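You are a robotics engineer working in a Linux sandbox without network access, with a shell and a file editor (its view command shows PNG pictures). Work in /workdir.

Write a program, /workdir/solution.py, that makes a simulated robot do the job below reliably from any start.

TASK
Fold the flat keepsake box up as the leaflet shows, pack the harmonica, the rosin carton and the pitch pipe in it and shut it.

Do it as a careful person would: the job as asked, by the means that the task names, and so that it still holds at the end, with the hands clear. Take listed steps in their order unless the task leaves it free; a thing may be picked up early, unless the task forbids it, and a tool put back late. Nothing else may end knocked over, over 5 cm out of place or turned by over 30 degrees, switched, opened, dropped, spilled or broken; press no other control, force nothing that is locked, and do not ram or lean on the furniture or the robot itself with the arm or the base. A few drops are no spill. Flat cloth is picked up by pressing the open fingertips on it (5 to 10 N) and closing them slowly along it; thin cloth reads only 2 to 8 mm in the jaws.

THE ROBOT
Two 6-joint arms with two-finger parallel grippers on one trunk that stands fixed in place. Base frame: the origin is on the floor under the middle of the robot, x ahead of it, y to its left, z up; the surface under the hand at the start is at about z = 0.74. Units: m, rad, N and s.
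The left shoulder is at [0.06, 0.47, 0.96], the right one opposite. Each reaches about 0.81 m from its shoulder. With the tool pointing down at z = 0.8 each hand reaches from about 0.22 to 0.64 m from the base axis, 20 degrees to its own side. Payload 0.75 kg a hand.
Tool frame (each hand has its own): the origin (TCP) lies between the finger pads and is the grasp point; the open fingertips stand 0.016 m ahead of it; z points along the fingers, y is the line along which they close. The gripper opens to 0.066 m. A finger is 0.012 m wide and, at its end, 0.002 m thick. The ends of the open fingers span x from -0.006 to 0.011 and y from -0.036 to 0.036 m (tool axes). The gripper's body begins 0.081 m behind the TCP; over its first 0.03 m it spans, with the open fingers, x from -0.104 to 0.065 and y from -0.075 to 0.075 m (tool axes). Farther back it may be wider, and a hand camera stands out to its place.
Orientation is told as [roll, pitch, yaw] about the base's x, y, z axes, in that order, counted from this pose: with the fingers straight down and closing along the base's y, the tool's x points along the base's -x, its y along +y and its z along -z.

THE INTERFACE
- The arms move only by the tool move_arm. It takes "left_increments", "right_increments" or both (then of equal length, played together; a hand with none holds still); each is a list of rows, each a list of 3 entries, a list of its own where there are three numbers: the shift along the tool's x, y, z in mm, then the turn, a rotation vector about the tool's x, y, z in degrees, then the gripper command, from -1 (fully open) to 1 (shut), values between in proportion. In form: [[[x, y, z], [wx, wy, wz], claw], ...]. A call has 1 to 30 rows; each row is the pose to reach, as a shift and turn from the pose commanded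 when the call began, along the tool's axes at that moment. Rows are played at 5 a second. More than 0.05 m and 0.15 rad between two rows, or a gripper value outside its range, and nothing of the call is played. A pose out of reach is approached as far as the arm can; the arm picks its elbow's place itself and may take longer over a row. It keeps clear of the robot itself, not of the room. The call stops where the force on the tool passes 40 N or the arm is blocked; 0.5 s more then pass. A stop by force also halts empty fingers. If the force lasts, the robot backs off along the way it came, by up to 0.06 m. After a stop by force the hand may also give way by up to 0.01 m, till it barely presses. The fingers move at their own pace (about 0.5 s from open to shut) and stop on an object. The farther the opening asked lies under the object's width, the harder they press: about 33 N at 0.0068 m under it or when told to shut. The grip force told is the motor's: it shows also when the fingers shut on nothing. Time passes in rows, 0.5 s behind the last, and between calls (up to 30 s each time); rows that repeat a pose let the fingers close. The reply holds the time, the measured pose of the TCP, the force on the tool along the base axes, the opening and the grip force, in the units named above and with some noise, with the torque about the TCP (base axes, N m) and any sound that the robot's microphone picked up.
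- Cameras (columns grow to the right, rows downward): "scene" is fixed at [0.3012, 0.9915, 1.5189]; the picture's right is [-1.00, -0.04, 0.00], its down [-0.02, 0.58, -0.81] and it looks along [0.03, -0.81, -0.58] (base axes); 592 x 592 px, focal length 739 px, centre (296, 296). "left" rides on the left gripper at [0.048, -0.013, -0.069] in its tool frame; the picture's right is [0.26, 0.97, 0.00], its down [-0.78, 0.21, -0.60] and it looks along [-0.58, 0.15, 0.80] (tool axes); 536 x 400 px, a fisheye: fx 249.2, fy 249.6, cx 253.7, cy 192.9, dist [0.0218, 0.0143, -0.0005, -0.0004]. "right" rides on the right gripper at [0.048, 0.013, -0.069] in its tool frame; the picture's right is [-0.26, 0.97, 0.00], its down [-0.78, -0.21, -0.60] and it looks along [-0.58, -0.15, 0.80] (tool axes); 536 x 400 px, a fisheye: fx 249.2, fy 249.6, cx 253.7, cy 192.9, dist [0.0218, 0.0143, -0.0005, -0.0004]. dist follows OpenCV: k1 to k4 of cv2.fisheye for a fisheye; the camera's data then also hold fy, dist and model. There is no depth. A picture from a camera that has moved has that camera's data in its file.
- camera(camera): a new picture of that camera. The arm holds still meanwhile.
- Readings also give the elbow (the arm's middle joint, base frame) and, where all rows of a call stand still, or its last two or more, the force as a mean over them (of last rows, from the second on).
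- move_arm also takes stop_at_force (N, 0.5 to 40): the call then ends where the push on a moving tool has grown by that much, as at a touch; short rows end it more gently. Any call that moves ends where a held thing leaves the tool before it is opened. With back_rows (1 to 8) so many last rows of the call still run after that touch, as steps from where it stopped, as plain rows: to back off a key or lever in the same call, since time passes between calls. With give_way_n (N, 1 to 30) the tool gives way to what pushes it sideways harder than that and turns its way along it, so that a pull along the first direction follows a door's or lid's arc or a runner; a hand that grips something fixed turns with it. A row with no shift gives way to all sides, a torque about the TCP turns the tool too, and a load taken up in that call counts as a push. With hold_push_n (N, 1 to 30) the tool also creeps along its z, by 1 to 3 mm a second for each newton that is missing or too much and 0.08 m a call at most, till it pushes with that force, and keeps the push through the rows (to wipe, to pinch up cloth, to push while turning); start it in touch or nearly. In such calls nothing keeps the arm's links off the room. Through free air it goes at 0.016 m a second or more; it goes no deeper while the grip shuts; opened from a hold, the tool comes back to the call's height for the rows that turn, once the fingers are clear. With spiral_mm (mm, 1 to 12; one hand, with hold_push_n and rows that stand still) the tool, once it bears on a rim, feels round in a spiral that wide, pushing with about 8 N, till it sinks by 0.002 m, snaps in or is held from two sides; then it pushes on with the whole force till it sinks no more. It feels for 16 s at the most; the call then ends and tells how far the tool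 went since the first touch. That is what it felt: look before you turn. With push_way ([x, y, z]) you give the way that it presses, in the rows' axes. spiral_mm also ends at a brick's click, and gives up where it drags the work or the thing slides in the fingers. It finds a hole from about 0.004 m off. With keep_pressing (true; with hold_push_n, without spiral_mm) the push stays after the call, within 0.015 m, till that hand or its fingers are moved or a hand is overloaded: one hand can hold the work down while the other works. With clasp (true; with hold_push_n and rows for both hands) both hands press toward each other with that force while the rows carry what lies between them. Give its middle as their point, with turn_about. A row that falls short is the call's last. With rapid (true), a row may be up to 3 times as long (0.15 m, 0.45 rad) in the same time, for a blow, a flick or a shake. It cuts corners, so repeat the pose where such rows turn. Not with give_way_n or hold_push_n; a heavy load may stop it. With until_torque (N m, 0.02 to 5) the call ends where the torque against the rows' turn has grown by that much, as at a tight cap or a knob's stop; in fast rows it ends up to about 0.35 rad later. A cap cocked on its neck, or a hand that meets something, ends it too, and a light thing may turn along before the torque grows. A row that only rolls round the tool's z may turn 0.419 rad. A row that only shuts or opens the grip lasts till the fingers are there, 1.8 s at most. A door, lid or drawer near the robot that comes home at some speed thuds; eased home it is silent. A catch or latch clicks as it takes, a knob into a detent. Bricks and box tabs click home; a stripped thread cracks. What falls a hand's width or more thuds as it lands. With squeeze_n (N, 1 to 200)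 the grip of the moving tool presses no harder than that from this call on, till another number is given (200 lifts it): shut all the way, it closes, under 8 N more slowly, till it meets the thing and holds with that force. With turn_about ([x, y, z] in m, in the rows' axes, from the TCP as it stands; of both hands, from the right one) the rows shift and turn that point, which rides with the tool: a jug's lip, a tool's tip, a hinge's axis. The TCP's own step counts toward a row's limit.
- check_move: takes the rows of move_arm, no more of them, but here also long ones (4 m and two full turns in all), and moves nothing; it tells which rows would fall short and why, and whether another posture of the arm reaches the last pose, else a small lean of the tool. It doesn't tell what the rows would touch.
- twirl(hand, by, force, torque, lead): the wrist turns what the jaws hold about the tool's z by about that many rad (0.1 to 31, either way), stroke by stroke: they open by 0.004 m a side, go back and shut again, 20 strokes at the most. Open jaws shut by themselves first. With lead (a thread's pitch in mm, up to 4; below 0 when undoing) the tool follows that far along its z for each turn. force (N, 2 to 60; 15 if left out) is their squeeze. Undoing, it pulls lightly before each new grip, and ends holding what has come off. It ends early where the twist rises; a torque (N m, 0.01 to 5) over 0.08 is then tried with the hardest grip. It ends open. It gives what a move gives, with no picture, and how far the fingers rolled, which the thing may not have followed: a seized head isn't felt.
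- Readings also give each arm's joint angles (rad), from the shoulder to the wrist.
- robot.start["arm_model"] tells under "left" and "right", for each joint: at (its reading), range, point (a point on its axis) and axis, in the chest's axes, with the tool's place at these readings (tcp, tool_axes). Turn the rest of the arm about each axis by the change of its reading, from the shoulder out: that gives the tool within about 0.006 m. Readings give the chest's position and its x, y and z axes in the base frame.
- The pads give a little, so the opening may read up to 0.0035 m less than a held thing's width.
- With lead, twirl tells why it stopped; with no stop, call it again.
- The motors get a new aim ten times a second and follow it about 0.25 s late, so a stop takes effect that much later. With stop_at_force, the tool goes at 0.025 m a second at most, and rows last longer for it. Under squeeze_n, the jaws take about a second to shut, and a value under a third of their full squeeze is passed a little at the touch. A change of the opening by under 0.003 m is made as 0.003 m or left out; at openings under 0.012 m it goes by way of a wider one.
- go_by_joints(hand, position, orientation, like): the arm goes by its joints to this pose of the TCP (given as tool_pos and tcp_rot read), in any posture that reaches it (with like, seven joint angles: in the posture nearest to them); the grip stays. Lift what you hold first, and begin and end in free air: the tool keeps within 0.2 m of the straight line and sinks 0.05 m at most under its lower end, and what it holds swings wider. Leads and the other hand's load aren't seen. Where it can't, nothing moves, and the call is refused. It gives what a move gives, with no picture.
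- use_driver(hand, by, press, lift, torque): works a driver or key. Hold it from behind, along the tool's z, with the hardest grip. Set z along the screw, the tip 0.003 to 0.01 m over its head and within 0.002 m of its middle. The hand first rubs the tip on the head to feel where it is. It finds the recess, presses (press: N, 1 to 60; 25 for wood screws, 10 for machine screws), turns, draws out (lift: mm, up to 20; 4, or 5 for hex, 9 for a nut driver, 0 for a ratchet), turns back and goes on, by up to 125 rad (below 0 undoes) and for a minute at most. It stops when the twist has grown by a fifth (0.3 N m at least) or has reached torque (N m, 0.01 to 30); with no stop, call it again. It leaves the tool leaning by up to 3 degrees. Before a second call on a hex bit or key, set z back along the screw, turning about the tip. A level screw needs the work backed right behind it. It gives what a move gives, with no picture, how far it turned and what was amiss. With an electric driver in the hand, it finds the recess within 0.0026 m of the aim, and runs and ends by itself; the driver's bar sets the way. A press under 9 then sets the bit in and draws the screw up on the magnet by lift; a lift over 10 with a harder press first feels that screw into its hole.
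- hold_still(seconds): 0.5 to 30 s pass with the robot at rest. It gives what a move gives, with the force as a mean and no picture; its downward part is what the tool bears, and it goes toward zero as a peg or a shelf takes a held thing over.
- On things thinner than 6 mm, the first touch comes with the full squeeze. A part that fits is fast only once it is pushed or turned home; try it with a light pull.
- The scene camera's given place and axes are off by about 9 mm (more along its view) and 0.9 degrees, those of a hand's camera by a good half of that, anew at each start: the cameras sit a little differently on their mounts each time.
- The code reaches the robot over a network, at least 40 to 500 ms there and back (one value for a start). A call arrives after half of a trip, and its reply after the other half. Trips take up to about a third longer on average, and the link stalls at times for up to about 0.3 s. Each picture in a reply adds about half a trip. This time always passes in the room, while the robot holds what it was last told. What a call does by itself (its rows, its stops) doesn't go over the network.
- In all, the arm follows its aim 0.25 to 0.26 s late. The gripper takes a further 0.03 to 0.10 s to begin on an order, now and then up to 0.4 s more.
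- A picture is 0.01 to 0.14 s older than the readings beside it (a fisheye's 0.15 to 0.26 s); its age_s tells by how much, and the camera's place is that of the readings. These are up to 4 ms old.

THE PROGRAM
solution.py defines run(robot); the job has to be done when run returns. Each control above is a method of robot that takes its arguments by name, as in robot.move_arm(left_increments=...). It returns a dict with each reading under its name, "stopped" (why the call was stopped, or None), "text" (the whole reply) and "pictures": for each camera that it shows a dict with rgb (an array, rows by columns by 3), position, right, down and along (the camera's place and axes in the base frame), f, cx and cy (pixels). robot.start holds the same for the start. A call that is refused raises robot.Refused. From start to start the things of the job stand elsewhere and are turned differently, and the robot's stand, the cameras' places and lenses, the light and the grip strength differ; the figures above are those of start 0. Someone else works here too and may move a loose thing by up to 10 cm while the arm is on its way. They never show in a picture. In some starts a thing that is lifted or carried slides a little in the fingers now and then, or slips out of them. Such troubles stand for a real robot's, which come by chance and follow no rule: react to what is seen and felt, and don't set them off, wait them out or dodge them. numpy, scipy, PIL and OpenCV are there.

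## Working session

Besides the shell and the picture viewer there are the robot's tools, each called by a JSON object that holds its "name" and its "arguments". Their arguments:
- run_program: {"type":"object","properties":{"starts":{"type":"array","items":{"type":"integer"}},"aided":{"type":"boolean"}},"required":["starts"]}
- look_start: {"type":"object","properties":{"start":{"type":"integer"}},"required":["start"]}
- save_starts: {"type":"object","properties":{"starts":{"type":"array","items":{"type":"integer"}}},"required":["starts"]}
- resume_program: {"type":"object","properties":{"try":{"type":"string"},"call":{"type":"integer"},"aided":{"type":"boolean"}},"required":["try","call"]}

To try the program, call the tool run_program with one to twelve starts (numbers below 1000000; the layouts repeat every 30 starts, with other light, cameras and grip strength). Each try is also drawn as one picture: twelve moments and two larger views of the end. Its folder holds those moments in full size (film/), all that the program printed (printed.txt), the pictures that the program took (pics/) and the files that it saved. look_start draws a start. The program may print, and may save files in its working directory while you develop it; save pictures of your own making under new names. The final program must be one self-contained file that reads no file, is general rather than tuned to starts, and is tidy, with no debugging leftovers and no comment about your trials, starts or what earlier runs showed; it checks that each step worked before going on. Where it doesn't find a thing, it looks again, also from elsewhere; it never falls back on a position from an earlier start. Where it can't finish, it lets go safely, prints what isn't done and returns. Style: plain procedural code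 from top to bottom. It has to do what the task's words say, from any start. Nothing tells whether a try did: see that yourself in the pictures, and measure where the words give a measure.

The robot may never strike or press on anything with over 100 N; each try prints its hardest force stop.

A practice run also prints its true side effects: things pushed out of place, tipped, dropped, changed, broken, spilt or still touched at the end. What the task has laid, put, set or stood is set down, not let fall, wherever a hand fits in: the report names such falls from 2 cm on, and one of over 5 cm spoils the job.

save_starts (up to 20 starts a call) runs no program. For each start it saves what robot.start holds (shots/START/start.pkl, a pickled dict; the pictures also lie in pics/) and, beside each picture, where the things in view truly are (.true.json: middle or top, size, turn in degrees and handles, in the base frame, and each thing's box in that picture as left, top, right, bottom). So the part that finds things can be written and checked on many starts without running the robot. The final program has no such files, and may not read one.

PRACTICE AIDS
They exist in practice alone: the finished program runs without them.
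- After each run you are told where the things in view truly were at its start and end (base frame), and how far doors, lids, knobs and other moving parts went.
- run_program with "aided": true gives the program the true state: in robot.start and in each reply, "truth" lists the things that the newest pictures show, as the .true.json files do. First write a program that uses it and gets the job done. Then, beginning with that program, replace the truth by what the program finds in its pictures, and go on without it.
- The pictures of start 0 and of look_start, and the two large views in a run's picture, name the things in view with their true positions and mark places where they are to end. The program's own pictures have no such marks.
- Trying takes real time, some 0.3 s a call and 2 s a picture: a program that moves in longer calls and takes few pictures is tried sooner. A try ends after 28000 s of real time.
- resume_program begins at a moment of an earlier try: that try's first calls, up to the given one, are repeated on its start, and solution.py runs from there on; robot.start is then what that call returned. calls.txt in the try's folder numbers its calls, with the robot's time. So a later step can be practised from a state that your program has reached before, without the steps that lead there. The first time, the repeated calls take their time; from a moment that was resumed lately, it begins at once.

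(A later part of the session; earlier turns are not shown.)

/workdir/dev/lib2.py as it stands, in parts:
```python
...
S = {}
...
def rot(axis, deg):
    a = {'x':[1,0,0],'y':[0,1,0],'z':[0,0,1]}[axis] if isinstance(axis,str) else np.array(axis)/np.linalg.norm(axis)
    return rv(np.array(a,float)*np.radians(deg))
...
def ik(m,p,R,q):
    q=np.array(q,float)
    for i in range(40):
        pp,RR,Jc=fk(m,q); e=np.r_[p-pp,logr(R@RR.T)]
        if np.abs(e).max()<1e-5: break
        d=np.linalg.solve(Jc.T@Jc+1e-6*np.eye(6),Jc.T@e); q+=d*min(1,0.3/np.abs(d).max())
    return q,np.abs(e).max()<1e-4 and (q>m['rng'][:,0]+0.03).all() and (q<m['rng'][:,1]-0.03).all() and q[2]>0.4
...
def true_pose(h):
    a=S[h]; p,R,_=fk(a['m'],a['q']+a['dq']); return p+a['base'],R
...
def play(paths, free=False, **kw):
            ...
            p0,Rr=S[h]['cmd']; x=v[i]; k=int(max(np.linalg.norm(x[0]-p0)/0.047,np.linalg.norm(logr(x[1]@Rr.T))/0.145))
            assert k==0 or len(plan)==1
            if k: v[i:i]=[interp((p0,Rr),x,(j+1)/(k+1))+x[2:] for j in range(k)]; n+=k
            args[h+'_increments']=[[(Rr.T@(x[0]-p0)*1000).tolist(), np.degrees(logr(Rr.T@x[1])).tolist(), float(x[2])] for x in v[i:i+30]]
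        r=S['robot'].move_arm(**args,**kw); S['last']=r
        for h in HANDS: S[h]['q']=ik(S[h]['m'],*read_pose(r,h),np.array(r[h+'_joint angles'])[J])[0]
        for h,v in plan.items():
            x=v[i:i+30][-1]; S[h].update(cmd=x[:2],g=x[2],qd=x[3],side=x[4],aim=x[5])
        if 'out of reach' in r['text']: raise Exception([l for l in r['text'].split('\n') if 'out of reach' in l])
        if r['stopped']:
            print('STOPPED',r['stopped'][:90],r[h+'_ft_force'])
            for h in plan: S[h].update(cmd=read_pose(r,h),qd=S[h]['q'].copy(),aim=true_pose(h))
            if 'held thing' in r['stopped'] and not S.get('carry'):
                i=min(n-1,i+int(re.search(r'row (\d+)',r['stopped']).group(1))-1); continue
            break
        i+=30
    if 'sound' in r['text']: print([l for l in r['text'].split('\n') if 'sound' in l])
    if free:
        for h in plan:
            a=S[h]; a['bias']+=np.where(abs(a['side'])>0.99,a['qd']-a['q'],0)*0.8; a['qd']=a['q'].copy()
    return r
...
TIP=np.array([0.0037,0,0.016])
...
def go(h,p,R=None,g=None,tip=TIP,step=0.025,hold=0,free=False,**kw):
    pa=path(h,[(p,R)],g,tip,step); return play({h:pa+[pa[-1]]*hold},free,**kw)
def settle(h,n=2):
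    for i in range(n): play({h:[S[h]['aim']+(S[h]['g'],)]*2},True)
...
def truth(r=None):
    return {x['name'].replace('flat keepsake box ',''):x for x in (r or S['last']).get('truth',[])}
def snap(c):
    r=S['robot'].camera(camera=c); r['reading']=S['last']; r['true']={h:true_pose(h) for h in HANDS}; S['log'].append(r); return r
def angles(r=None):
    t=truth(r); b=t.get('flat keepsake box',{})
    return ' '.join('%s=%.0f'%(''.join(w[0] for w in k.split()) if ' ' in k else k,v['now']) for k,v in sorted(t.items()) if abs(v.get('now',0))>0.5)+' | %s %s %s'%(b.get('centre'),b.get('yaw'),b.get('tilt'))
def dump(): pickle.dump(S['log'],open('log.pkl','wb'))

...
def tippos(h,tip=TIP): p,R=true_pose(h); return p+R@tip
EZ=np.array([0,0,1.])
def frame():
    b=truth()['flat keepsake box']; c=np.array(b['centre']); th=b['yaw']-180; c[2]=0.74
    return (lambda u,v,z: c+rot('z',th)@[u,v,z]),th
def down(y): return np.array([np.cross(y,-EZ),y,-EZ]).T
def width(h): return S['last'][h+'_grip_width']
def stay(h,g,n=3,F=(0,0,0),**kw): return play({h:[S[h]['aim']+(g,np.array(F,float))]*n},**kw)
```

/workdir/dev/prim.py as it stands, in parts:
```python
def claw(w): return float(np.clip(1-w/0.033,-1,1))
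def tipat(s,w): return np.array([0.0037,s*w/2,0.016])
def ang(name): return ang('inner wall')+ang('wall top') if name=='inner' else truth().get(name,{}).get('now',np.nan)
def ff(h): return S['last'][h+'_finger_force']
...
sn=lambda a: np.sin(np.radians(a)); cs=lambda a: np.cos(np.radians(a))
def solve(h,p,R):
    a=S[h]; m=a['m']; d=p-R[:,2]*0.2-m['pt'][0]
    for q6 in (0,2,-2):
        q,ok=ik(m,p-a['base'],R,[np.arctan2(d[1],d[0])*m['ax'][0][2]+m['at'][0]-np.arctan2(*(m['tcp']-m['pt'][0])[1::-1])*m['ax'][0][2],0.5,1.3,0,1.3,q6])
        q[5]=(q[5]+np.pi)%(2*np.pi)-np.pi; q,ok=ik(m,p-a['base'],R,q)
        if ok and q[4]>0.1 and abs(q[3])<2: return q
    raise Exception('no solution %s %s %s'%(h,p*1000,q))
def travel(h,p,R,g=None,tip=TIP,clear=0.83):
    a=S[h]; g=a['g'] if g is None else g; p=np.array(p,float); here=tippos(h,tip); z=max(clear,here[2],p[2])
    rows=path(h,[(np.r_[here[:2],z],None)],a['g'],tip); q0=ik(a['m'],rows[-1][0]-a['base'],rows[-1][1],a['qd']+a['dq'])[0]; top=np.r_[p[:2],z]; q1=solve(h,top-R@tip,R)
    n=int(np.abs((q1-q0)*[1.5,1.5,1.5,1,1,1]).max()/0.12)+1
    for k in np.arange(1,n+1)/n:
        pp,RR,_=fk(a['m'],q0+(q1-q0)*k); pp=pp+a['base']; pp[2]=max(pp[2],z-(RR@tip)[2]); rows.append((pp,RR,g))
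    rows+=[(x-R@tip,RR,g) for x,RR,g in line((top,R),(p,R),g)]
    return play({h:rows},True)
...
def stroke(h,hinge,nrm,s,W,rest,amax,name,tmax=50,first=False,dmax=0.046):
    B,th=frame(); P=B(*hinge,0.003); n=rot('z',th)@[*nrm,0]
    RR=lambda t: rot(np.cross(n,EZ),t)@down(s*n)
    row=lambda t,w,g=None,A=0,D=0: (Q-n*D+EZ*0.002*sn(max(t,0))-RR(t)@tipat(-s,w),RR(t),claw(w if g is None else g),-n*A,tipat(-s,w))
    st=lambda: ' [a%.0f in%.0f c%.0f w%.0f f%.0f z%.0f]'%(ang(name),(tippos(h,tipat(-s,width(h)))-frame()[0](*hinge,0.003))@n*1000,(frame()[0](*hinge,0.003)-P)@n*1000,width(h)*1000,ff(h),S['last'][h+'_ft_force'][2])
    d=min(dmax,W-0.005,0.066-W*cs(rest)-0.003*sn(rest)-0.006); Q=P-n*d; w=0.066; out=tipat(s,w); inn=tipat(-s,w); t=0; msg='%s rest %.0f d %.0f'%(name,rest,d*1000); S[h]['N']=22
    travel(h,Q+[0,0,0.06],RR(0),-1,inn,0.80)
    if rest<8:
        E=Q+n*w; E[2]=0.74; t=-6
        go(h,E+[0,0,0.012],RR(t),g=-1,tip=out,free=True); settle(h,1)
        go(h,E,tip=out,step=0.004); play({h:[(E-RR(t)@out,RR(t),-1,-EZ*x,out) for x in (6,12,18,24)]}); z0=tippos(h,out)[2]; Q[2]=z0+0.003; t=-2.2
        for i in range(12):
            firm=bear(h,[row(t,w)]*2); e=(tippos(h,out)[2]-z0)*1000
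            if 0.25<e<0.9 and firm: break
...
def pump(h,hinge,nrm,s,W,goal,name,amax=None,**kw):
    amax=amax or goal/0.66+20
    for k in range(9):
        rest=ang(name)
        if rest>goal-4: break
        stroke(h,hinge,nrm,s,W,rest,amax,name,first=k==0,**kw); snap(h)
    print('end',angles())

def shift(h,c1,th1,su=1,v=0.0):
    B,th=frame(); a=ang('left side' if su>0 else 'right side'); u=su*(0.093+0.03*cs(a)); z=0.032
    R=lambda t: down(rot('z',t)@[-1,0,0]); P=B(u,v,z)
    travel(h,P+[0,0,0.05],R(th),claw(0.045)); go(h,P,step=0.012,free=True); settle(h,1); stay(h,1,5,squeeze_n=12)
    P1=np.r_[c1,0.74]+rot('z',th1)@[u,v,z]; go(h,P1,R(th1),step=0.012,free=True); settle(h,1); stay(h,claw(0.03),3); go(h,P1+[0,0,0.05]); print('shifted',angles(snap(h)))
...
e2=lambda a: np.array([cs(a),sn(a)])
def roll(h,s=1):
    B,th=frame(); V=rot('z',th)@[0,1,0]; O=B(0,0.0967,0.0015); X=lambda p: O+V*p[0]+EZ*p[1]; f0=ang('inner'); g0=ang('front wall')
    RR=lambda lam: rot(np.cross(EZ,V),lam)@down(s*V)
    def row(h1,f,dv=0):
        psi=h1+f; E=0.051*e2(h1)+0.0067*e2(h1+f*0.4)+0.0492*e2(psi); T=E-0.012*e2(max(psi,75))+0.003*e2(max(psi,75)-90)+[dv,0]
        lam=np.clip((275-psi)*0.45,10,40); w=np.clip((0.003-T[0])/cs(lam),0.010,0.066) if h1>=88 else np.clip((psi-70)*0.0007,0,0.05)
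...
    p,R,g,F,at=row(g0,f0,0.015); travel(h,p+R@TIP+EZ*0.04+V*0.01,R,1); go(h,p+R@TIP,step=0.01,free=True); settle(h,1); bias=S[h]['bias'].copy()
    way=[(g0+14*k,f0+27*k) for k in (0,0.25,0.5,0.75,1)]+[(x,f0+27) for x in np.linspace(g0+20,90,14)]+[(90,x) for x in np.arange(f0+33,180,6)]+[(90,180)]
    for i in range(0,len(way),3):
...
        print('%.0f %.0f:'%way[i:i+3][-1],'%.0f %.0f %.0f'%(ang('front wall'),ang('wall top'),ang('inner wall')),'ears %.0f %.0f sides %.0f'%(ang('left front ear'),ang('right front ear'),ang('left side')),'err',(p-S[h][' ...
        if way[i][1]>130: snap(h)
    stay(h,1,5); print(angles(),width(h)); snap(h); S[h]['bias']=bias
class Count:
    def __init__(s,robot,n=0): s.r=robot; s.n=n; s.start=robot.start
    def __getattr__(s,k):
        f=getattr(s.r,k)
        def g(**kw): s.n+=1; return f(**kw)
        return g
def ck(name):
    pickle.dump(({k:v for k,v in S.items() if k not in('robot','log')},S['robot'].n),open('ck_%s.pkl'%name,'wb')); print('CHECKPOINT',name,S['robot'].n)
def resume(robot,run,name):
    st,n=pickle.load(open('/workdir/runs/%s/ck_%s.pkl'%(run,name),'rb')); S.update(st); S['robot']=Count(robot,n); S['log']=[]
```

```bash
cd /workdir; python3 - <<'E'
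s=open('dev/prim.py').read()
a=s.index('def roll('); b=s.index('class Count')
s=s[:a]+'''def roll(h,s=1,u0=-0.01):
    B,th=frame(); V=rot('z',th)@[0,1,0]; O=B(u0,0.0967,0.0015); X=lambda p: O+V*p[0]+EZ*p[1]; f0=ang('inner'); g0=ang('front wall')
    RR=lambda lam: rot(np.cross(EZ,V),lam)@rot(V,-min(22,(40-lam)*0.7))@down(s*V)
    def row(h1,f,dv=0):
        psi=h1+f; E=0.051*e2(h1)+0.0067*e2(h1+f*0.3)+0.0492*e2(psi); T=E-0.012*e2(max(psi,75))+0.003*e2(max(psi,75)-90)+[dv,0]
        lam=np.clip((262-psi)*0.55,-3,40); w=np.clip((0.003-T[0])/cs(lam),0.008,0.066) if h1>=88 else np.clip((psi-70)*0.0007,0,0.05)
        return X(T)-RR(lam)@tipat(-s,w),RR(lam),claw(w),(V*cs(psi+90)+EZ*sn(psi+90))*3*(dv==0)-EZ*np.clip((f-110)*0.4,0,9),tipat(-s,w)
    p,R,g,F,at=row(g0,f0,0.015); travel(h,p+R@TIP+EZ*0.04+V*0.01,R,1); go(h,p+R@TIP,step=0.01,free=True); settle(h,1); bias=S[h]['bias'].copy()
    way=[(g0+14*k,f0+27*k) for k in (0,0.25,0.5,0.75,1)]+[(x,f0+27) for x in np.linspace(g0+20,90,14)]+[(90,x) for x in np.arange(f0+33,180,6)]+[(90,180)]
    for i in range(0,len(way),3):
        rows=[row(*x) for x in way[i:i+3]]; r=play({h:rows},way[i][1]<100,squeeze_n=200); p,R=true_pose(h)
        if way[i][1]>90: print('%.0f %.0f:'%way[i:i+3][-1],'%.0f %.0f %.0f'%(ang('front wall'),ang('wall top'),ang('inner wall')),'ears %.0f %.0f sides %.0f'%(ang('left front ear'),ang('right front ear'),ang('left side')),'err',(p-S[h]['aim'][0])*1000,'w%.0f f%.0f'%(width(h)*1000,ff(h)),r[h+'_ft_force'],truth()['flat keepsake box']['centre'])
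        if i%9==0: snap(h)
    play({h:[rows[-1][:2]+(1,)+rows[-1][3:]]*4}); print(angles(),width(h)); snap(h); S[h]['bias']=bias
'''+s[b:]
open('dev/prim.py','w').write(s)
E
cat > dev/e14.py <<'E'
def run(robot):
    resume(robot,'043_start19','pinned')
    snap('scene'); roll('left'); ck('rolled'); h='right'
    def st(tag):
        print(tag,' '.join('%.1f'%ang(k) for k in('front wall','wall top','inner wall','left side')),'tip',(tippos(h)-[0.315,-0.16+0.0967,0.7415])*1000,'w%.1f f%.0f'%(width('left')*1000,ff('left')),S['last'][h+'_ft_force'])
    B,th=frame(); st('r')
    go(h,tippos(h)+[0,0,0.008],step=0.003); go(h,B(0,-0.08,0.12))
    R=rot('x',50)@down(np.array([0,1.,0])); P=B(0.05,0.0967+0.008,0.056)
    travel(h,P+[0,-0.12,0.03],R,1); go(h,P+[0,0,0.012],free=True); settle(h,1); snap('scene'); st('above')
    go(h,P,step=0.004); st('on'); stay('left',1,3,(0,0,-9),squeeze_n=15); st('loose')
    for N in (8,14,20,26,32,38):
        play({h:[(P-R@TIP,R,1,-EZ*N)]*3}); st('N%d'%N)
    snap('scene'); snap('left'); ck('pressed')
    stay('left',claw(0.05),3); st('open'); go(h,tippos(h)+[0,0,0.008],step=0.003); st('up'); go(h,tippos(h)+[0,-0.06,0.02]); st('off'); go('left',tippos('left')+[0,0,0.06]); snap('left'); st('end')
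E
cat dev/lib2.py dev/prim.py dev/e14.py > solution.py
```

```text
(no output)
```

{"name": "resume_program", "arguments": {"try": "043_start19", "call": 471, "aided": true}}

```text
start 19: the program ran to its end; ended at 790 s after 46 calls; force stops 0; side effects: none; picture: runs/048_start19/film.png
truly, at the start (base frame, m): flat keepsake box middle [0.386, -0.026, 0.741], turned 179.0 degrees; harmonica middle [0.341, 0.387, 0.749], turned -59.0 degrees; flat keepsake box inside top [0.386, -0.027, 0.743], turned 179.0 degrees; rosin carton middle [0.276, 0.246, 0.749], turned -162.0 degrees; pitch pipe middle [0.443, 0.278, 0.748], turned 76.0 degrees; flat keepsake box right side middle [0.269, -0.023, 0.741], turned to 0.0 degrees (shut 90.0, open 0.0); flat keepsake box right front ear middle [0.272, 0.1, 0.741], turned to -0.0 degrees (shut 90.0, open 0.0); flat keepsake box front wall middle [0.389, 0.097, 0.741], turned to -0.0 degrees (shut 90.0, open 0.0); flat keepsake box wall top middle [0.39, 0.125, 0.741], turned to -0.0 degrees (shut 90.0, open 0.0); flat keepsake box inner wall middle [0.39, 0.154, 0.741], turned to 0.0 degrees (shut 90.0, open 0.0); flat keepsake box right back ear middle [0.266, -0.144, 0.741], turned to 0.0 degrees (shut 90.0, open 0.0); flat keepsake box back wall middle [0.383, -0.148, 0.741], turned to -0.0 degrees (shut 90.0, open 0.0); flat keepsake box left side middle [0.503, -0.029, 0.741], turned to 0.0 degrees (shut 90.0, open 0.0); flat keepsake box left front ear middle [0.506, 0.094, 0.741], turned to -0.0 degrees (shut 90.0, open 0.0); flat keepsake box left back ear middle [0.5, -0.15, 0.741], turned to 0.0 degrees (shut 90.0, open 0.0); flat keepsake box right lid wing middle [0.272,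 -0.265, 0.741], turned to 0.0 degrees (shut 90.0, open 0.0)
truly, at the end (base frame, m): flat keepsake box middle [0.315, -0.167, 0.742], turned -179.0 degrees; harmonica middle [0.341, 0.387, 0.749], turned -59.0 degrees; flat keepsake box inside top [0.315, -0.169, 0.743], turned -179.0 degrees; rosin carton middle [0.276, 0.246, 0.749], turned -162.0 degrees; pitch pipe middle [0.443, 0.278, 0.748], turned 76.0 degrees; flat keepsake box inner wall middle [0.314, -0.063, 0.797], turned to 70.4 degrees (shut 90.0, open 0.0); flat keepsake box wall top middle [0.313, -0.039, 0.785], turned to 37.7 degrees (shut 90.0, open 0.0); flat keepsake box front wall middle [0.314, -0.055, 0.762], turned to 51.9 degrees (shut 90.0, open 0.0); flat keepsake box left front ear middle [0.379, -0.07, 0.77], turned to 83.3 degrees (shut 90.0, open 0.0); flat keepsake box left side middle [0.408, -0.166, 0.767], turned to 84.8 degrees (shut 90.0, open 0.0); flat keepsake box right front ear middle [0.249, -0.071, 0.77], turned to 83.1 degrees (shut 90.0, open 0.0); flat keepsake box right side middle [0.221, -0.168, 0.767], turned to 84.5 degrees (shut 90.0, open 0.0); flat keepsake box left back ear middle [0.382, -0.265, 0.769], turned to 78.8 degrees (shut 90.0, open 0.0); flat keepsake box back wall middle [0.316, -0.289, 0.742], turned to 0.0 degrees (shut 90.0, open 0.0); flat keepsake box lid middle [0.317, -0.406, 0.741], turned to -0.0 degrees (shut 90.0, open 0.0); flat keepsake box left lid wing middle [0.424, -0.409, 0.742], turned to 0.0 degrees (shut 90.0, open 0.0)
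truly, parts that move: flat keepsake box right side turns from 90 (shut) to 0 (open) degrees: 0 at the start, 0 to 88.4 on the way, 84.5 at the end; flat keepsake box right front ear turns from 90 (shut) to 0 (open) degrees: -0 at the start, -0 to 91.7 on the way, 83.1 at the end; flat keepsake box front wall turns from 90 (shut) to 0 (open) degrees: -0 at the start, -0 to 90.7 on the way, 51.9 at the end; flat keepsake box wall top turns from 90 (shut) to 0 (open) degrees: -0 at the start, -0 to 71.6 on the way, 37.7 at the end; flat keepsake box inner wall turns from 90 (shut) to 0 (open) degrees: 0 at the start, 0 to 122.4 on the way, 70.4 at the end; flat keepsake box right back ear turns from 90 (shut) to 0 (open) degrees: 0 at the start, 0 to 79 on the way, 78.9 at the end; flat keepsake box back wall turns from 90 (shut) to 0 (open) degrees: -0 at the start, -0 to 0.3 on the way, 0 at the end; flat keepsake box left side turns from 90 (shut) to 0 (open) degrees: 0 at the start, 0 to 88.4 on the way, 84.8 at the end
90 114: 89 11 102 ears 90 90 sides 81 err [-1.3 -0.2  0.6] w48 f1 [-4.9, 8.7, 5.8] [0.315, -0.16, 0.741]
90 132: 91 12 106 ears 91 91 sides 82 err [-1.2 -3.2  6.6] w40 f2 [-2.2, 6.0, 13.0] [0.315, -0.16, 0.741]
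90 150: 89 19 112 ears 90 90 sides 83 err [-1.4 -5.1 10. ] w33 f16 [-4.4, 9.7, 15.1] [0.315, -0.16, 0.741]
90 168: 89 27 114 ears 90 90 sides 85 err [-1.5 -7.7 11.2] w27 f30 [-2.1, 5.6, 14.6] [0.315, -0.16, 0.741]
90 180: 90 38 117 ears 90 90 sides 86 err [-1.9 -7.7 11.1] w20 f28 [-1.8, 2.4, 11.9] [0.315, -0.16, 0.741]
fw=91 iw=122 lbe=79 lfe=90 ls=88 rfe=90 rs=88 wt=56 | [0.315, -0.16, 0.741] -179.0 0 0.0084
CHECKPOINT rolled 496
r 90.6 56.4 122.4 87.5 tip [   3.4 -126.     2.4] w8.4 f24 [0.8, 1.1, 19.3]
above 90.5 59.8 119.7 87.9 tip [58.5  4.2 67.1] w8.2 f24 [11.2, 1.5, -6.6]
on 90.5 59.9 119.5 87.9 tip [57.2  7.1 59.4] w8.2 f24 [6.0, -3.6, 4.2]
loose 90.5 60.0 119.5 87.9 tip [57.2  7.4 59.3] w8.2 f24 [6.6, -3.6, 4.5]
N8 90.5 60.0 119.4 87.9 tip [55.7  6.7 58. ] w8.2 f23 [8.2, -0.3, 5.2]
N14 90.5 60.1 119.4 87.9 tip [54.7  5.1 55.8] w8.2 f23 [10.2, 0.3, 4.7]
N20 90.5 60.1 119.3 88.0 tip [53.5  3.3 51.9] w8.2 f23 [10.1, -1.1, 10.7]
N26 90.5 60.3 119.2 88.0 tip [53.1  3.  52. ] w8.2 f23 [10.2, 1.6, 14.5]
N32 90.5 60.7 118.8 88.0 tip [52.6  2.4 51.9] w8.2 f23 [10.2, 1.9, 19.0]
N38 90.5 62.3 117.3 88.0 tip [52.2  1.6 51.9] w8.2 f23 [9.9, 1.8, 24.1]
CHECKPOINT pressed 512
open 90.5 71.6 76.1 88.4 tip [52.   0.9 50.6] w50.0 f0 [9.7, 1.3, 24.4]
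up 86.9 53.0 89.0 87.3 tip [45.3  3.  55.8] w50.0 f0 [11.7, 8.1, -11.2]
off 59.0 37.7 71.4 85.6 tip [ 30.7 -47.9  74.2] w49.8 f0 [7.5, 6.0, -7.6]
end 51.9 37.7 70.4 84.8 tip [ 30.  -48.3  74.1] w49.8 f0 [7.5, 5.7, -8.9]
```

```bash
cd /workdir; cat > dev/e14.py <<'E'
def run(robot):
    resume(robot,'048_start19','rolled'); h='right'; snap('left')
    def st(tag):
        print(tag,' '.join('%.1f'%ang(k) for k in('front wall','wall top','inner wall','left side')),'tip',(tippos(h)-[0.315,-0.16+0.0967,0.7415])*1000,'w%.1f f%.0f'%(width('left')*1000,ff('left')),S['last'][h+'_ft_force'])
    B,th=frame()
    go(h,tippos(h)+[0,0,0.008],step=0.003); go(h,B(0,-0.08,0.12))
    R=rot('x',18)@rot('y',22)@down(np.array([1.,0,0])); P=B(0.06,0.0967-0.004,0.056)
    travel(h,P+[0.03,-0.09,0.04],R,1); go(h,P+[0,0,0.012],free=True); settle(h,1); snap('scene'); st('above')
    go(h,P,step=0.004); st('on'); stay('left',claw(0.014),2,(0,0,-9)); stay('left',1,4,(0,0,-9),squeeze_n=7); st('loose')
    for N in (8,14,20,26,32,38):
        play({h:[(P-R@TIP,R,1,-EZ*N)]*3}); st('N%d'%N)
    snap('scene'); snap('left'); ck('pressed')
    stay('left',claw(0.05),3); st('open'); go(h,tippos(h)+[0,0,0.008],step=0.003); st('up'); go(h,tippos(h)+[0.02,-0.06,0.02]); st('off'); go('left',tippos('left')+[0,0,0.06]); snap('left'); st('end'); ck('clicked')
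E
cat dev/lib2.py dev/prim.py dev/e14.py > solution.py
```

```text
(no output)
```

{"name": "resume_program", "arguments": {"try": "048_start19", "call": 496, "aided": true}}

```text
start 19: the program ran to its end; ended at 795 s after 24 calls; force stops 0; side effects: none; picture: runs/049_start19/film.png
truly, at the start (base frame, m): flat keepsake box middle [0.386, -0.026, 0.741], turned 179.0 degrees; harmonica middle [0.341, 0.387, 0.749], turned -59.0 degrees; flat keepsake box inside top [0.386, -0.027, 0.743], turned 179.0 degrees; rosin carton middle [0.276, 0.246, 0.749], turned -162.0 degrees; pitch pipe middle [0.443, 0.278, 0.748], turned 76.0 degrees; flat keepsake box right side middle [0.269, -0.023, 0.741], turned to 0.0 degrees (shut 90.0, open 0.0); flat keepsake box right front ear middle [0.272, 0.1, 0.741], turned to -0.0 degrees (shut 90.0, open 0.0); flat keepsake box front wall middle [0.389, 0.097, 0.741], turned to -0.0 degrees (shut 90.0, open 0.0); flat keepsake box wall top middle [0.39, 0.125, 0.741], turned to -0.0 degrees (shut 90.0, open 0.0); flat keepsake box inner wall middle [0.39, 0.154, 0.741], turned to 0.0 degrees (shut 90.0, open 0.0); flat keepsake box right back ear middle [0.266, -0.144, 0.741], turned to 0.0 degrees (shut 90.0, open 0.0); flat keepsake box back wall middle [0.383, -0.148, 0.741], turned to -0.0 degrees (shut 90.0, open 0.0); flat keepsake box left side middle [0.503, -0.029, 0.741], turned to 0.0 degrees (shut 90.0, open 0.0); flat keepsake box left front ear middle [0.506, 0.094, 0.741], turned to -0.0 degrees (shut 90.0, open 0.0); flat keepsake box left back ear middle [0.5, -0.15, 0.741], turned to 0.0 degrees (shut 90.0, open 0.0); flat keepsake box right lid wing middle [0.272,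 -0.265, 0.741], turned to 0.0 degrees (shut 90.0, open 0.0)
truly, at the end (base frame, m): flat keepsake box middle [0.317, -0.159, 0.742], turned -178.0 degrees; harmonica middle [0.341, 0.387, 0.749], turned -59.0 degrees; flat keepsake box inside top [0.317, -0.161, 0.743], turned -178.0 degrees; rosin carton middle [0.276, 0.246, 0.749], turned -162.0 degrees; pitch pipe middle [0.443, 0.278, 0.748], turned 76.0 degrees; flat keepsake box wall top middle [0.313, -0.066, 0.793], turned to 87.7 degrees (shut 90.0, open 0.0); flat keepsake box left side middle [0.409, -0.155, 0.767], turned to 89.2 degrees (shut 90.0, open 0.0); flat keepsake box inner wall middle [0.314, -0.069, 0.768], turned to 91.5 degrees (shut 90.0, open 0.0); flat keepsake box front wall middle [0.313, -0.062, 0.767], turned to 89.4 degrees (shut 90.0, open 0.0); flat keepsake box left front ear middle [0.376, -0.063, 0.767], turned to 89.6 degrees (shut 90.0, open 0.0); flat keepsake box right front ear middle [0.251, -0.068, 0.767], turned to 89.6 degrees (shut 90.0, open 0.0); flat keepsake box left back ear middle [0.385, -0.255, 0.767], turned to 78.8 degrees (shut 90.0, open 0.0); flat keepsake box right side middle [0.226, -0.163, 0.767], turned to 89.2 degrees (shut 90.0, open 0.0); flat keepsake box back wall middle [0.322, -0.281, 0.742], turned to -0.0 degrees (shut 90.0, open 0.0); flat keepsake box right back ear middle [0.258, -0.26, 0.767], turned to 78.9 degrees (shut 90.0, open 0.0); flat keepsake box left lid wing middle [0.434, -0.397, 0.742], turned to 0.0 degrees (shut 90.0, open 0.0)
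truly, parts that move: flat keepsake box right side turns from 90 (shut) to 0 (open) degrees: 0 at the start, 0 to 89.2 on the way, 89.2 at the end; flat keepsake box right front ear turns from 90 (shut) to 0 (open) degrees: -0 at the start, -0 to 91.7 on the way, 89.6 at the end; flat keepsake box front wall turns from 90 (shut) to 0 (open) degrees: -0 at the start, -0 to 90.7 on the way, 89.4 at the end; flat keepsake box wall top turns from 90 (shut) to 0 (open) degrees: -0 at the start, -0 to 88 on the way, 87.7 at the end; flat keepsake box inner wall turns from 90 (shut) to 0 (open) degrees: 0 at the start, 0 to 122.4 on the way, 91.5 at the end; flat keepsake box right back ear turns from 90 (shut) to 0 (open) degrees: 0 at the start, 0 to 79 on the way, 78.9 at the end; flat keepsake box back wall turns from 90 (shut) to 0 (open) degrees: -0 at the start, -0.3 to -0 on the way, -0 at the end; flat keepsake box left side turns from 90 (shut) to 0 (open) degrees: 0 at the start, 0 to 89.2 on the way, 89.2 at the end
above 90.5 59.9 119.6 87.9 tip [64.4 -7.6 65.9] w8.4 f24 [-7.0, -13.2, 5.0]
on 90.5 60.1 119.4 87.9 tip [62.8 -7.  54.9] w8.4 f23 [3.1, -5.2, 5.4]
loose 90.5 59.1 120.3 87.9 tip [61.9 -6.4 53. ] w8.4 f13 [2.7, -4.1, 4.1]
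N8 90.5 59.7 119.7 88.0 tip [61.9 -6.4 52.8] w8.4 f14 [-7.2, -12.5, 5.2]
N14 90.5 60.2 119.3 88.0 tip [62.  -6.5 52.8] w8.4 f13 [-1.7, -7.3, 10.5]
N20 90.5 60.7 118.8 88.0 tip [62.  -6.5 52.8] w8.4 f14 [9.3, 1.9, 16.8]
N26 90.4 61.8 117.8 88.0 tip [62.1 -6.7 52.8] w8.4 f13 [7.6, 2.1, 23.3]
N32 90.4 65.4 114.4 88.1 tip [62.1 -7.  52.5] w8.6 f14 [-0.6, -4.9, 28.7]
N38 90.3 77.0 103.4 88.7 tip [62.  -7.8 51.6] w8.8 f15 [6.6, 2.6, 33.2]
CHECKPOINT pressed 515
open 90.5 88.0 92.5 89.1 tip [62.2 -8.2 50.4] w50.4 f0 [4.9, 2.8, 31.2]
up 89.4 87.7 91.5 89.2 tip [58.1 -5.6 54.3] w50.4 f0 [10.6, 8.3, -6.7]
off 89.4 87.7 91.5 89.2 tip [ 71.7 -58.1  73.1] w50.4 f0 [12.1, 9.5, -5.7]
end 89.4 87.7 91.5 89.2 tip [ 71.1 -58.4  73. ] w50.4 f0 [11.9, 8.5, -5.8]
CHECKPOINT clicked 520
```

```bash
cd /workdir; tail -14 runs/049_start19/calls.txt | cut -c1-260; grep -il "click" runs/049_start19/*.txt; python3 - <<'E'
import pickle
st,n=pickle.load(open('/workdir/runs/049_start19/ck_clicked.pkl','rb'))
print(st['last'].keys()); print(st['last']['text'][:1500])
st,n=pickle.load(open('/workdir/runs/049_start19/ck_pressed.pkl','rb'))
print(st['last']['text'][:500])
E
ls runs/049_start19/pics | tail -4; cat dev/dry.py
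```

```text
507 780.3 s move_arm
508 781.6 s move_arm
509 782.9 s move_arm
510 784.3 s move_arm
511 785.6 s move_arm
512 786.9 s move_arm
513 788.2 s move_arm
514 788.5 s camera
515 788.8 s camera
516 790.2 s move_arm
517 791.7 s move_arm
518 793.0 s move_arm
519 794.3 s move_arm
520 794.6 s camera
runs/049_start19/printed.txt
dict_keys(['stopped', 'text', 'clock', 'left_tool_pos', 'left_tcp_rot', 'left_ft_force', 'left_wrist_torque', 'left_grip_width', 'left_finger_force', 'left_joint angles', 'left_elbow', 'right_tool_pos', 'right_tcp_rot', 'right_ft_force', 'right_wrist_torque', 'right_grip_width', 'right_finger_force', 'right_joint angles', 'right_elbow', "left joints allow a turn about the tool's z of", 'chest position', 'chest axes', 'stops so far', 'truth', 'pictures'])
clock: 794.3
left_tool_pos: [0.3069, -0.0753, 0.8458]
left_tcp_rot: [0.103, -0.489, -0.092]
left_ft_force: [0.5, -2.2, -5.9]
left_wrist_torque: [-0.16, -0.12, -0.12]
left_grip_width: 0.0504
left_finger_force: 0.1
left_joint angles: [1.304, 0.983, 0.0, 0.773, -0.508, 1.339, 1.344]
left_elbow: [0.1348, 0.1973, 1.0772]
right_tool_pos: [0.3912, -0.1325, 0.8239]
right_tcp_rot: [-0.395, 0.234, -1.564]
right_ft_force: [11.9, 8.5, -5.8]
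right_wrist_torque: [0.2, -0.21, -0.18]
right_grip_width: 0.0
right_finger_force: 19.2
right_joint angles: [0.627, 0.712, 0.0, 1.363, 0.426, 1.299, 1.979]
right_elbow: [0.2549, -0.329, 1.1479]
left joints allow a turn about the tool's z of: [4.363, -1.571]
chest position: [-0.0001, -0.0001, 0.9599]
chest axes: [[1.0, 0.0, 0.0], [0.0, 1.0, 0.0], [0.0, 0.0, 1.0]]
stops so far: 3, the hardest at 40 N
clock: 788.2
left_tool_pos: [0.2984, -0.0761, 0.7789]
left_tcp_rot: [0.059, -0.459, -0.047]
left_ft_force: [1.7, -0.8, 1.4]
left_mean force: [1.03, -1.01, 1.96]
left_wrist_torque: [-0.22, -0.4, 0.08]
left_grip_width: 0.0088
left_finger_force: 14.9
left_joint angles: [1.307, 1.054, 0.0, 0.852, -0.49, 1.194, 1.447]
left_elbow: [0.1361, 0.1899, 1.0561]
right_tool_pos: [0.3826, -0.0812, 0.8029]
right_tcp_rot: [-0.33, 0.21, -1.517]
right_ft_force: [6.6, 2.6, 33.2]
right_mean force: [6.75, 2.95, 33.56
580_left.json
580_left.png
585_left.json
585_left.png
import sys,pickle,json,runpy,os,copy
import numpy as np
from scipy.spatial.transform import Rotation as Rot
sys.path.insert(0,'/workdir/dev'); import lib2 as L
n=int(sys.argv[1]); st=pickle.load(open(f'/workdir/shots/{n}/start.pkl','rb'))
st['truth']=list({t['name']:t for c in ('scene','left','right') for t in json.load(open(f'/workdir/shots/{n}/pics/000_{c}.true.json'))['things']}.values())
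class Robot:
    class Refused(Exception): pass
    start=st
    def __init__(s):
        s.r=dict(st); s.cmd={h:(np.array(st[h+'_tool_pos'])+[0,0,0.007],L.R0) for h in L.HANDS}; s.m={h:L.model(st['arm_model'][h]) for h in L.HANDS}; s.q={h:s.m[h]['at'] for h in L.HANDS}; s.n=0
    def move_arm(s,**k):
        s.r=dict(s.r); s.n+=1
        for h in L.HANDS:
            rows=k.get(h+'_increments')
            if not rows: continue
            p0,R0=s.cmd[h]; prev=s.cmd[h]; assert len(rows)<=30
            for d,w,g in rows:
                cur=(p0+R0@np.array(d)/1000,R0@L.rv(np.radians(w)))
                assert np.linalg.norm(cur[0]-prev[0])<0.05 and np.linalg.norm(L.logr(cur[1]@prev[1].T))<0.15 and -1<=g<=1,('row too long',h,cur[0]-prev[0])
                prev=cur; qc=L.ik(s.m[h],*cur,s.q[h])[0]; qc=qc-L.SAG*L.fk(s.m[h],qc)[2][2]; s.q[h]=np.clip(s.q[h],qc-L.DEAD,qc+L.DEAD)
            s.cmd[h]=cur; p,R,_=L.fk(s.m[h],s.q[h]); s.r[h+'_tool_pos']=list(p); s.r[h+'_tcp_rot']=list(Rot.from_matrix(R@L.R0).as_euler('xyz')); s.r[h+'_joint angles']=list(np.insert(s.q[h],2,0)); s.r[h+"_grip_width"]=(1-g)*0.033; s.r[h+"_finger_force"]=10
        return s.r
    def camera(s,camera): return dict(s.r)
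    def hold_still(s,seconds): return dict(s.r)
for t in st["truth"]:
    if t["name"]=="flat keepsake box" and len(sys.argv)>2: t["centre"]=[float(sys.argv[2]),float(sys.argv[3]),0.741]; t["yaw"]=180+float(sys.argv[4])
os.makedirs('/tmp/dry',exist_ok=True); os.chdir('/tmp/dry')
import io,contextlib
r=Robot()
with contextlib.redirect_stdout(io.StringIO()): runpy.run_path('/workdir/solution.py')['run'](r)
print('dry ok',r.n,'moves')
```

View /workdir/runs/049_start19/film.png

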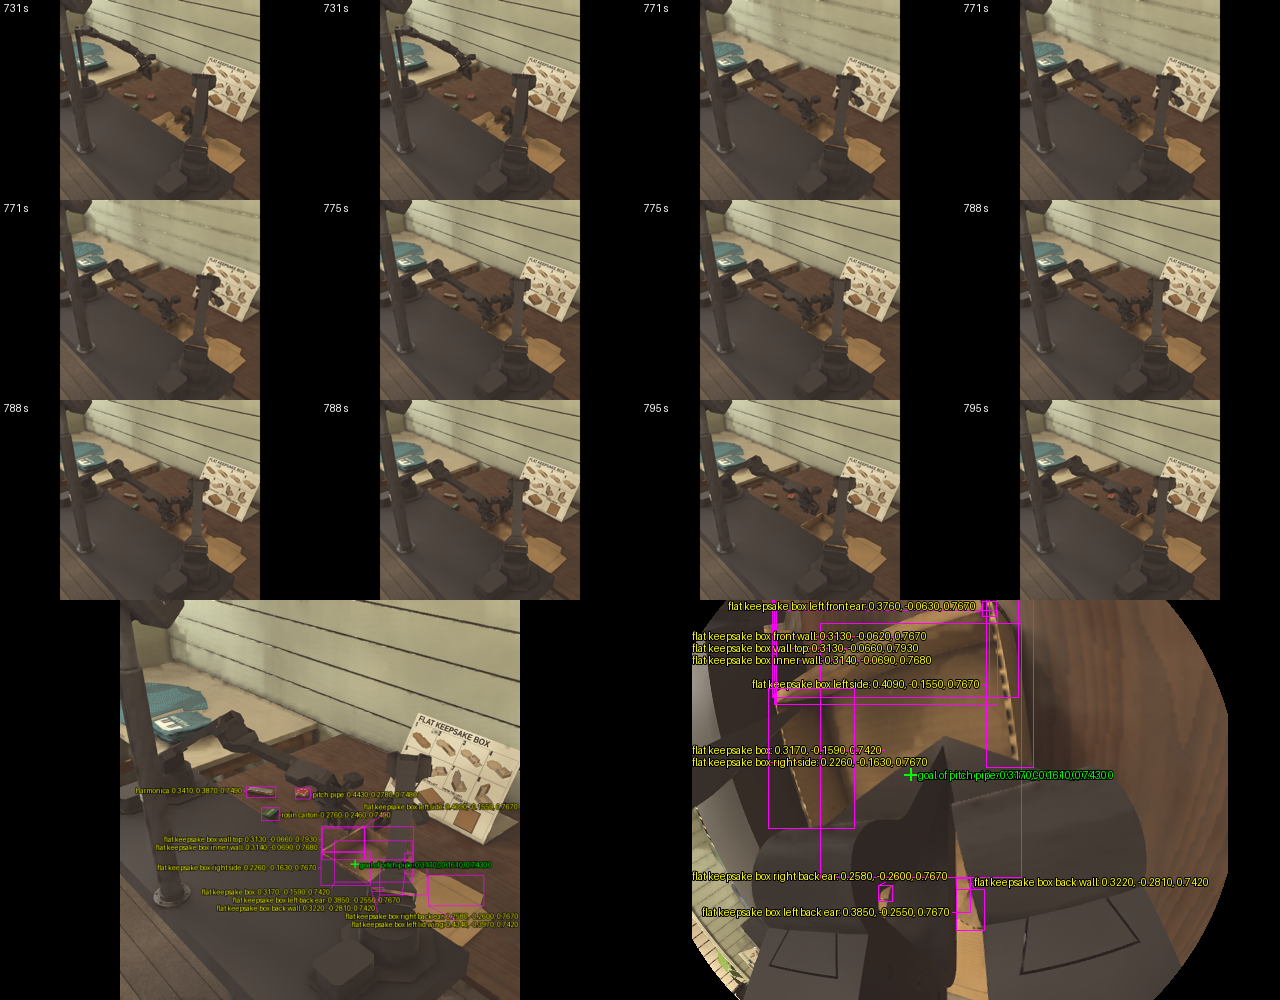

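```bash
cd /workdir; python3 - <<'E'
s=open('dev/lib2.py').read()
s=s.replace("""    if 'sound' in r['text']: print([l for l in r['text'].split('\\n') if 'sound' in l])
""","")
s=s.replace("""        if 'out of reach' in r['text']""","""        odd=[l for l in r['text'].split('\\n') if l and not re.match('clock|left|right|chest|stops so|stopped',l)]
        if odd: print('ODD',[l[:150] for l in odd])
        if 'out of reach' in r['text']""")
open('dev/lib2.py','w').write(s)
E
cat > dev/e14.py <<'E'
def run(robot):
    resume(robot,'049_start19','clicked'); h='right'
    go('left',[0.33,0.15,0.95]); snap(h)
    shift(h,(0.385,-0.10),0,v=-0.02); snap('scene')
    pump(h,(0.087,-0.235),(1,0),-1,0.0425,99,'left lid wing',amax=168); ck('wing1')
    pump(h,(-0.087,-0.235),(-1,0),1,0.0425,99,'right lid wing',amax=168); ck('wing2')
    pump(h,(0,-0.330),(0,-1),-1,0.042,102,'lid flap',amax=168); ck('flap')
    snap('scene'); dump()
E
cat dev/lib2.py dev/prim.py dev/e14.py > solution.py
cat > /tmp/t.py <<'E'
import pickle,numpy as np
exec(open('/workdir/dev/lib2.py').read()); exec(open('/workdir/dev/prim.py').read())
st,n=pickle.load(open('/workdir/runs/049_start19/ck_clicked.pkl','rb')); S.update(st)
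def chk(c,hinge,nrm,s):
    n=np.array([*nrm,0.]); P=np.array([c[0]+hinge[0],c[1]+hinge[1],0.743]); out=[]
    try: 
        for t in (0,12,25,37,50):
            R=rot(np.cross(n,EZ),t)@down(s*n); p=P-n*0.035-R@tipat(-s,0.05)
            q=solve('right',p,R) if t==0 else ik(S['right']['m'],p,R,q)[0]; out.append(np.round(q[2:],2).tolist())
    except Exception as e: out.append(str(e)[:30])
    print(c,hinge,s,out[0],out[-2:] )
for c in ((0.385,-0.10),(0.385,-0.14),(0.34,-0.14)):
    for s in (1,-1):
        chk(c,(0.087,-0.235),(1,0),s); chk(c,(-0.087,-0.235),(-1,0),s); chk(c,(0,-0.33),(0,-1),s)
E
python3 /tmp/t.py
```

```text
(0.385, -0.1) (0.087, -0.235) 1 [1.77, 0.0, 0.77, 1.9] [[2.31, -2.19, 0.33, 4.16], [2.42, -2.5, 0.69, 4.54]]
(0.385, -0.1) (-0.087, -0.235) 1 [2.34, -0.0, 0.48, -1.05] [[1.86, 0.21, 1.28, -1.35], [1.67, 0.24, 1.54, -1.37]]
(0.385, -0.1) (0, -0.33) 1 [2.19, -0.0, 0.56, -2.97] [[2.02, -0.65, 1.03, -2.15], [1.91, -0.72, 1.25, -2.04]]
(0.385, -0.1) (0.087, -0.235) -1 [1.76, -0.0, 0.78, -1.23] [[2.29, -2.13, 0.33, 0.97], [2.4, -2.46, 0.68, 1.38]]
(0.385, -0.1) (-0.087, -0.235) -1 [2.36, 0.0, 0.47, 2.07] [[1.87, 0.21, 1.28, 1.78], [1.68, 0.23, 1.54, 1.76]]
(0.385, -0.1) (0, -0.33) -1 [2.16, 0.0, 0.58, 0.17] [[1.99, -0.65, 1.04, 0.98], [1.89, -0.73, 1.26, 1.08]]
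(0.385, -0.14) (0.087, -0.235) 1 [1.83, 0.0, 0.75, 1.8] [[2.36, -2.48, 0.32, 4.34], [2.48, -2.69, 0.71, 4.62]]
(0.385, -0.14) (-0.087, -0.235) 1 [2.41, -0.0, 0.45, -1.17] [[1.91, 0.16, 1.26, -1.42], [1.72, 0.17, 1.52, -1.43]]
(0.385, -0.14) (0, -0.33) 1 no solution right [ 381.3 -460 ['no solution right [ 381.3 -460']
(0.385, -0.14) (0.087, -0.235) -1 [1.82, -0.0, 0.75, -1.32] [[2.35, -2.42, 0.32, 1.16], [2.47, -2.65, 0.71, 1.46]]
(0.385, -0.14) (-0.087, -0.235) -1 [2.42, 0.0, 0.44, 1.94] [[1.92, 0.15, 1.26, 1.71], [1.73, 0.16, 1.52, 1.7]]
(0.385, -0.14) (0, -0.33) -1 [2.18, -0.0, 0.57, 0.05] [[2.06, -0.73, 0.98, 0.96], [1.98, -0.8, 1.19, 1.09]]
(0.34, -0.14) (0.087, -0.235) 1 [2.02, 0.0, 0.65, 1.83] [[2.52, -2.53, 0.41, 4.46], [2.62, -2.66, 0.83, 4.68]]
(0.34, -0.14) (-0.087, -0.235) 1 [2.56, -0.0, 0.37, -1.1] [[2.09, 0.18, 1.16, -1.42], [1.92, 0.2, 1.41, -1.44]]
(0.34, -0.14) (0, -0.33) 1 no solution right [ 336.3 -460 ['no solution right [ 336.3 -460']
(0.34, -0.14) (0.087, -0.235) -1 [2.01, -0.0, 0.66, -1.29] [[2.51, -2.48, 0.41, 1.29], [2.61, -2.62, 0.82, 1.53]]
(0.34, -0.14) (-0.087, -0.235) -1 [2.57, 0.0, 0.36, 2.01] [[2.1, 0.17, 1.15, 1.71], [1.93, 0.18, 1.4, 1.69]]
(0.34, -0.14) (0, -0.33) -1 [2.35, -0.0, 0.48, 0.05] [[2.22, -0.73, 0.93, 1.06], [2.13, -0.79, 1.14, 1.19]]
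```

```bash
cd /workdir; sed -i 's/d=min(dmax,W-0.005,/d=min(dmax,W-0.003,/' dev/prim.py; cat > dev/e14.py <<'E'
def run(robot):
    resume(robot,'049_start19','clicked'); h='right'
    go('left',[0.33,0.15,0.95]); snap(h)
    shift(h,(0.385,-0.10),0,v=-0.02); snap('scene')
    pump(h,(-0.087,-0.235),(-1,0),1,0.0425,97,'right lid wing',amax=168); ck('wing1')
    pump(h,(0,-0.330),(0,-1),-1,0.042,100,'lid flap',amax=168); ck('flap'); snap('scene')
    shift(h,(0.385,-0.10),-20,v=-0.02); snap('scene')
    pump(h,(0.087,-0.235),(1,0),-1,0.0425,97,'left lid wing',amax=168,tmax=44); ck('wing2')
    snap('scene'); dump()
E
cat dev/lib2.py dev/prim.py dev/e14.py > solution.py
```

```text
(no output)
```

{"name": "resume_program", "arguments": {"try": "049_start19", "call": 520, "aided": true}}

```text
start 19: the program crashed; ended at 1353 s after 386 calls; force stops 11, the hardest at 69 N; side effects: none; picture: runs/050_start19/film.png
truly, at the start (base frame, m): flat keepsake box middle [0.386, -0.026, 0.741], turned 179.0 degrees; harmonica middle [0.341, 0.387, 0.749], turned -59.0 degrees; flat keepsake box inside top [0.386, -0.027, 0.743], turned 179.0 degrees; rosin carton middle [0.276, 0.246, 0.749], turned -162.0 degrees; pitch pipe middle [0.443, 0.278, 0.748], turned 76.0 degrees; flat keepsake box right side middle [0.269, -0.023, 0.741], turned to 0.0 degrees (shut 90.0, open 0.0); flat keepsake box right front ear middle [0.272, 0.1, 0.741], turned to -0.0 degrees (shut 90.0, open 0.0); flat keepsake box front wall middle [0.389, 0.097, 0.741], turned to -0.0 degrees (shut 90.0, open 0.0); flat keepsake box wall top middle [0.39, 0.125, 0.741], turned to -0.0 degrees (shut 90.0, open 0.0); flat keepsake box inner wall middle [0.39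, 0.154, 0.741], turned to 0.0 degrees (shut 90.0, open 0.0); flat keepsake box right back ear middle [0.266, -0.144, 0.741], turned to 0.0 degrees (shut 90.0, open 0.0); flat keepsake box back wall middle [0.383, -0.148, 0.741], turned to -0.0 degrees (shut 90.0, open 0.0); flat keepsake box left side middle [0.503, -0.029, 0.741], turned to 0.0 degrees (shut 90.0, open 0.0); flat keepsake box left front ear middle [0.506, 0.094, 0.741], turned to -0.0 degrees (shut 90.0, open 0.0); flat keepsake box left back ear middle [0.5, -0.15, 0.741], turned to 0.0 degrees (shut 90.0, open 0.0); flat keepsake box right lid wing middle [0.272, -0.265, 0.741], turned to 0.0 degrees (shut 90.0, open 0.0)
truly, at the end (base frame, m): flat keepsake box middle [0.398, -0.107, 0.742], turned -177.0 degrees; harmonica middle [0.341, 0.387, 0.749], turned -59.0 degrees; flat keepsake box inside top [0.398, -0.108, 0.743], turned -177.0 degrees; rosin carton middle [0.276, 0.246, 0.749], turned -162.0 degrees; pitch pipe middle [0.443, 0.278, 0.748], turned 76.0 degrees; flat keepsake box lid flap middle [0.417, -0.435, 0.763], turned to 95.9 degrees (shut 90.0, open 0.0); flat keepsake box lid middle [0.412, -0.345, 0.741], turned to 0.0 degrees (shut 90.0, open 0.0); flat keepsake box right lid wing middle [0.327, -0.354, 0.762], turned to 93.7 degrees (shut 90.0, open 0.0); flat keepsake box left lid wing middle [0.519, -0.343, 0.742], turned to 0.2 degrees (shut 90.0, open 0.0); flat keepsake box back wall middle [0.405, -0.229, 0.742], turned to -0.0 degrees (shut 90.0, open 0.0); flat keepsake box left back ear middle [0.468, -0.202, 0.767], turned to 78.6 degrees (shut 90.0, open 0.0); flat keepsake box right back ear middle [0.34, -0.209, 0.767], turned to 78.7 degrees (shut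 90.0, open 0.0); flat keepsake box wall top middle [0.393, -0.013, 0.793], turned to 87.5 degrees (shut 90.0, open 0.0); flat keepsake box right front ear middle [0.33, -0.017, 0.767], turned to 89.6 degrees (shut 90.0, open 0.0); flat keepsake box front wall middle [0.393, -0.01, 0.767], turned to 89.4 degrees (shut 90.0, open 0.0); flat keepsake box inner wall middle [0.393, -0.017, 0.768], turned to 91.7 degrees (shut 90.0, open 0.0)
truly, parts that move: flat keepsake box right side turns from 90 (shut) to 0 (open) degrees: 0 at the start, 0 to 89.2 on the way, 89.1 at the end; flat keepsake box right front ear turns from 90 (shut) to 0 (open) degrees: -0 at the start, -0 to 90 on the way, 89.6 at the end; flat keepsake box front wall turns from 90 (shut) to 0 (open) degrees: -0 at the start, -0 to 90.6 on the way, 89.4 at the end; flat keepsake box wall top turns from 90 (shut) to 0 (open) degrees: -0 at the start, -0 to 88 on the way, 87.5 at the end; flat keepsake box inner wall turns from 90 (shut) to 0 (open) degrees: 0 at the start, 0 to 121.9 on the way, 91.7 at the end; flat keepsake box right back ear turns from 90 (shut) to 0 (open) degrees: 0 at the start, 0 to 78.9 on the way, 78.7 at the end; flat keepsake box back wall turns from 90 (shut) to 0 (open) degrees: -0 at the start, -0.3 to -0 on the way, -0 at the end; flat keepsake box left side turns from 90 (shut) to 0 (open) degrees: 0 at the start, 0 to 89.3 on the way, 89.3 at the end
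fe=90 rlw=94 wt=88 | [0.398, -0.107, 0.742] -177.0 0
CHECKPOINT flap 905
  r = _umath_linalg.det(a, signature=signature)
Traceback (most recent call last):
  File "solution.py", line 275, in run
    shift(h,(0.385,-0.10),-20,v=-0.02); snap('scene')
    ~~~~~^^^^^^^^^^^^^^^^^^^^^^^^^^^^^
  File "solution.py", line 217, in shift
    travel(h,P+[0,0,0.05],R(th),claw(0.045)); go(h,P,step=0.012,free=True); settle(h,1); stay(h,1,5,squeeze_n=12)
    ~~~~~~^^^^^^^^^^^^^^^^^^^^^^^^^^^^^^^^^^
  File "solution.py", line 156, in travel
    rows=path(h,[(np.r_[here[:2],z],None)],a['g'],tip); q0=ik(a['m'],rows[-1][0]-a['base'],rows[-1][1],a['qd']+a['dq'])[0]; top=np.r_[p[:2],z]; q1=solve(h,top-R@tip,R)
                                                                                                                                                   ~~~~~^^^^^^^^^^^^^^^
  File "solution.py", line 150, in solve
    q,ok=ik(m,p-a['base'],R,[np.arctan2(d[1],d[0])*m['ax'][0][2]+m['at'][0]-np.arctan2(*(m['tcp']-m['pt'][0])[1::-1])*m['ax'][0][2],0.5,1.3,0,1.3,q6])
         ~~^^^^^^^^^^^^^^^^^^^^^^^^^^^^^^^^^^^^^^^^^^^^^^^^^^^^^^^^^^^^^^^^^^^^^^^^^^^^^^^^^^^^^^^^^^^^^^^^^^^^^^^^^^^^^^^^^^^^^^^^^^^^^^^^^^^^^^^^^^^
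  File "solution.py", line 30, in ik
    pp,RR,Jc=fk(m,q); e=np.r_[p-pp,logr(R@RR.T)]
                                   ~~~~^^^^^^^^
  File "solution.py", line 15, in logr
    def logr(R): return Rot.from_matrix(R).as_rotvec()
                        ~~~~~~~~~~~~~~~^^^
  File "scipy/spatial/transform/_rotation.pyx", line 1159, in scipy.spatial.transform._rotation.Rotation.from_matrix
numpy.linalg.LinAlgError: SVD did not converge
```

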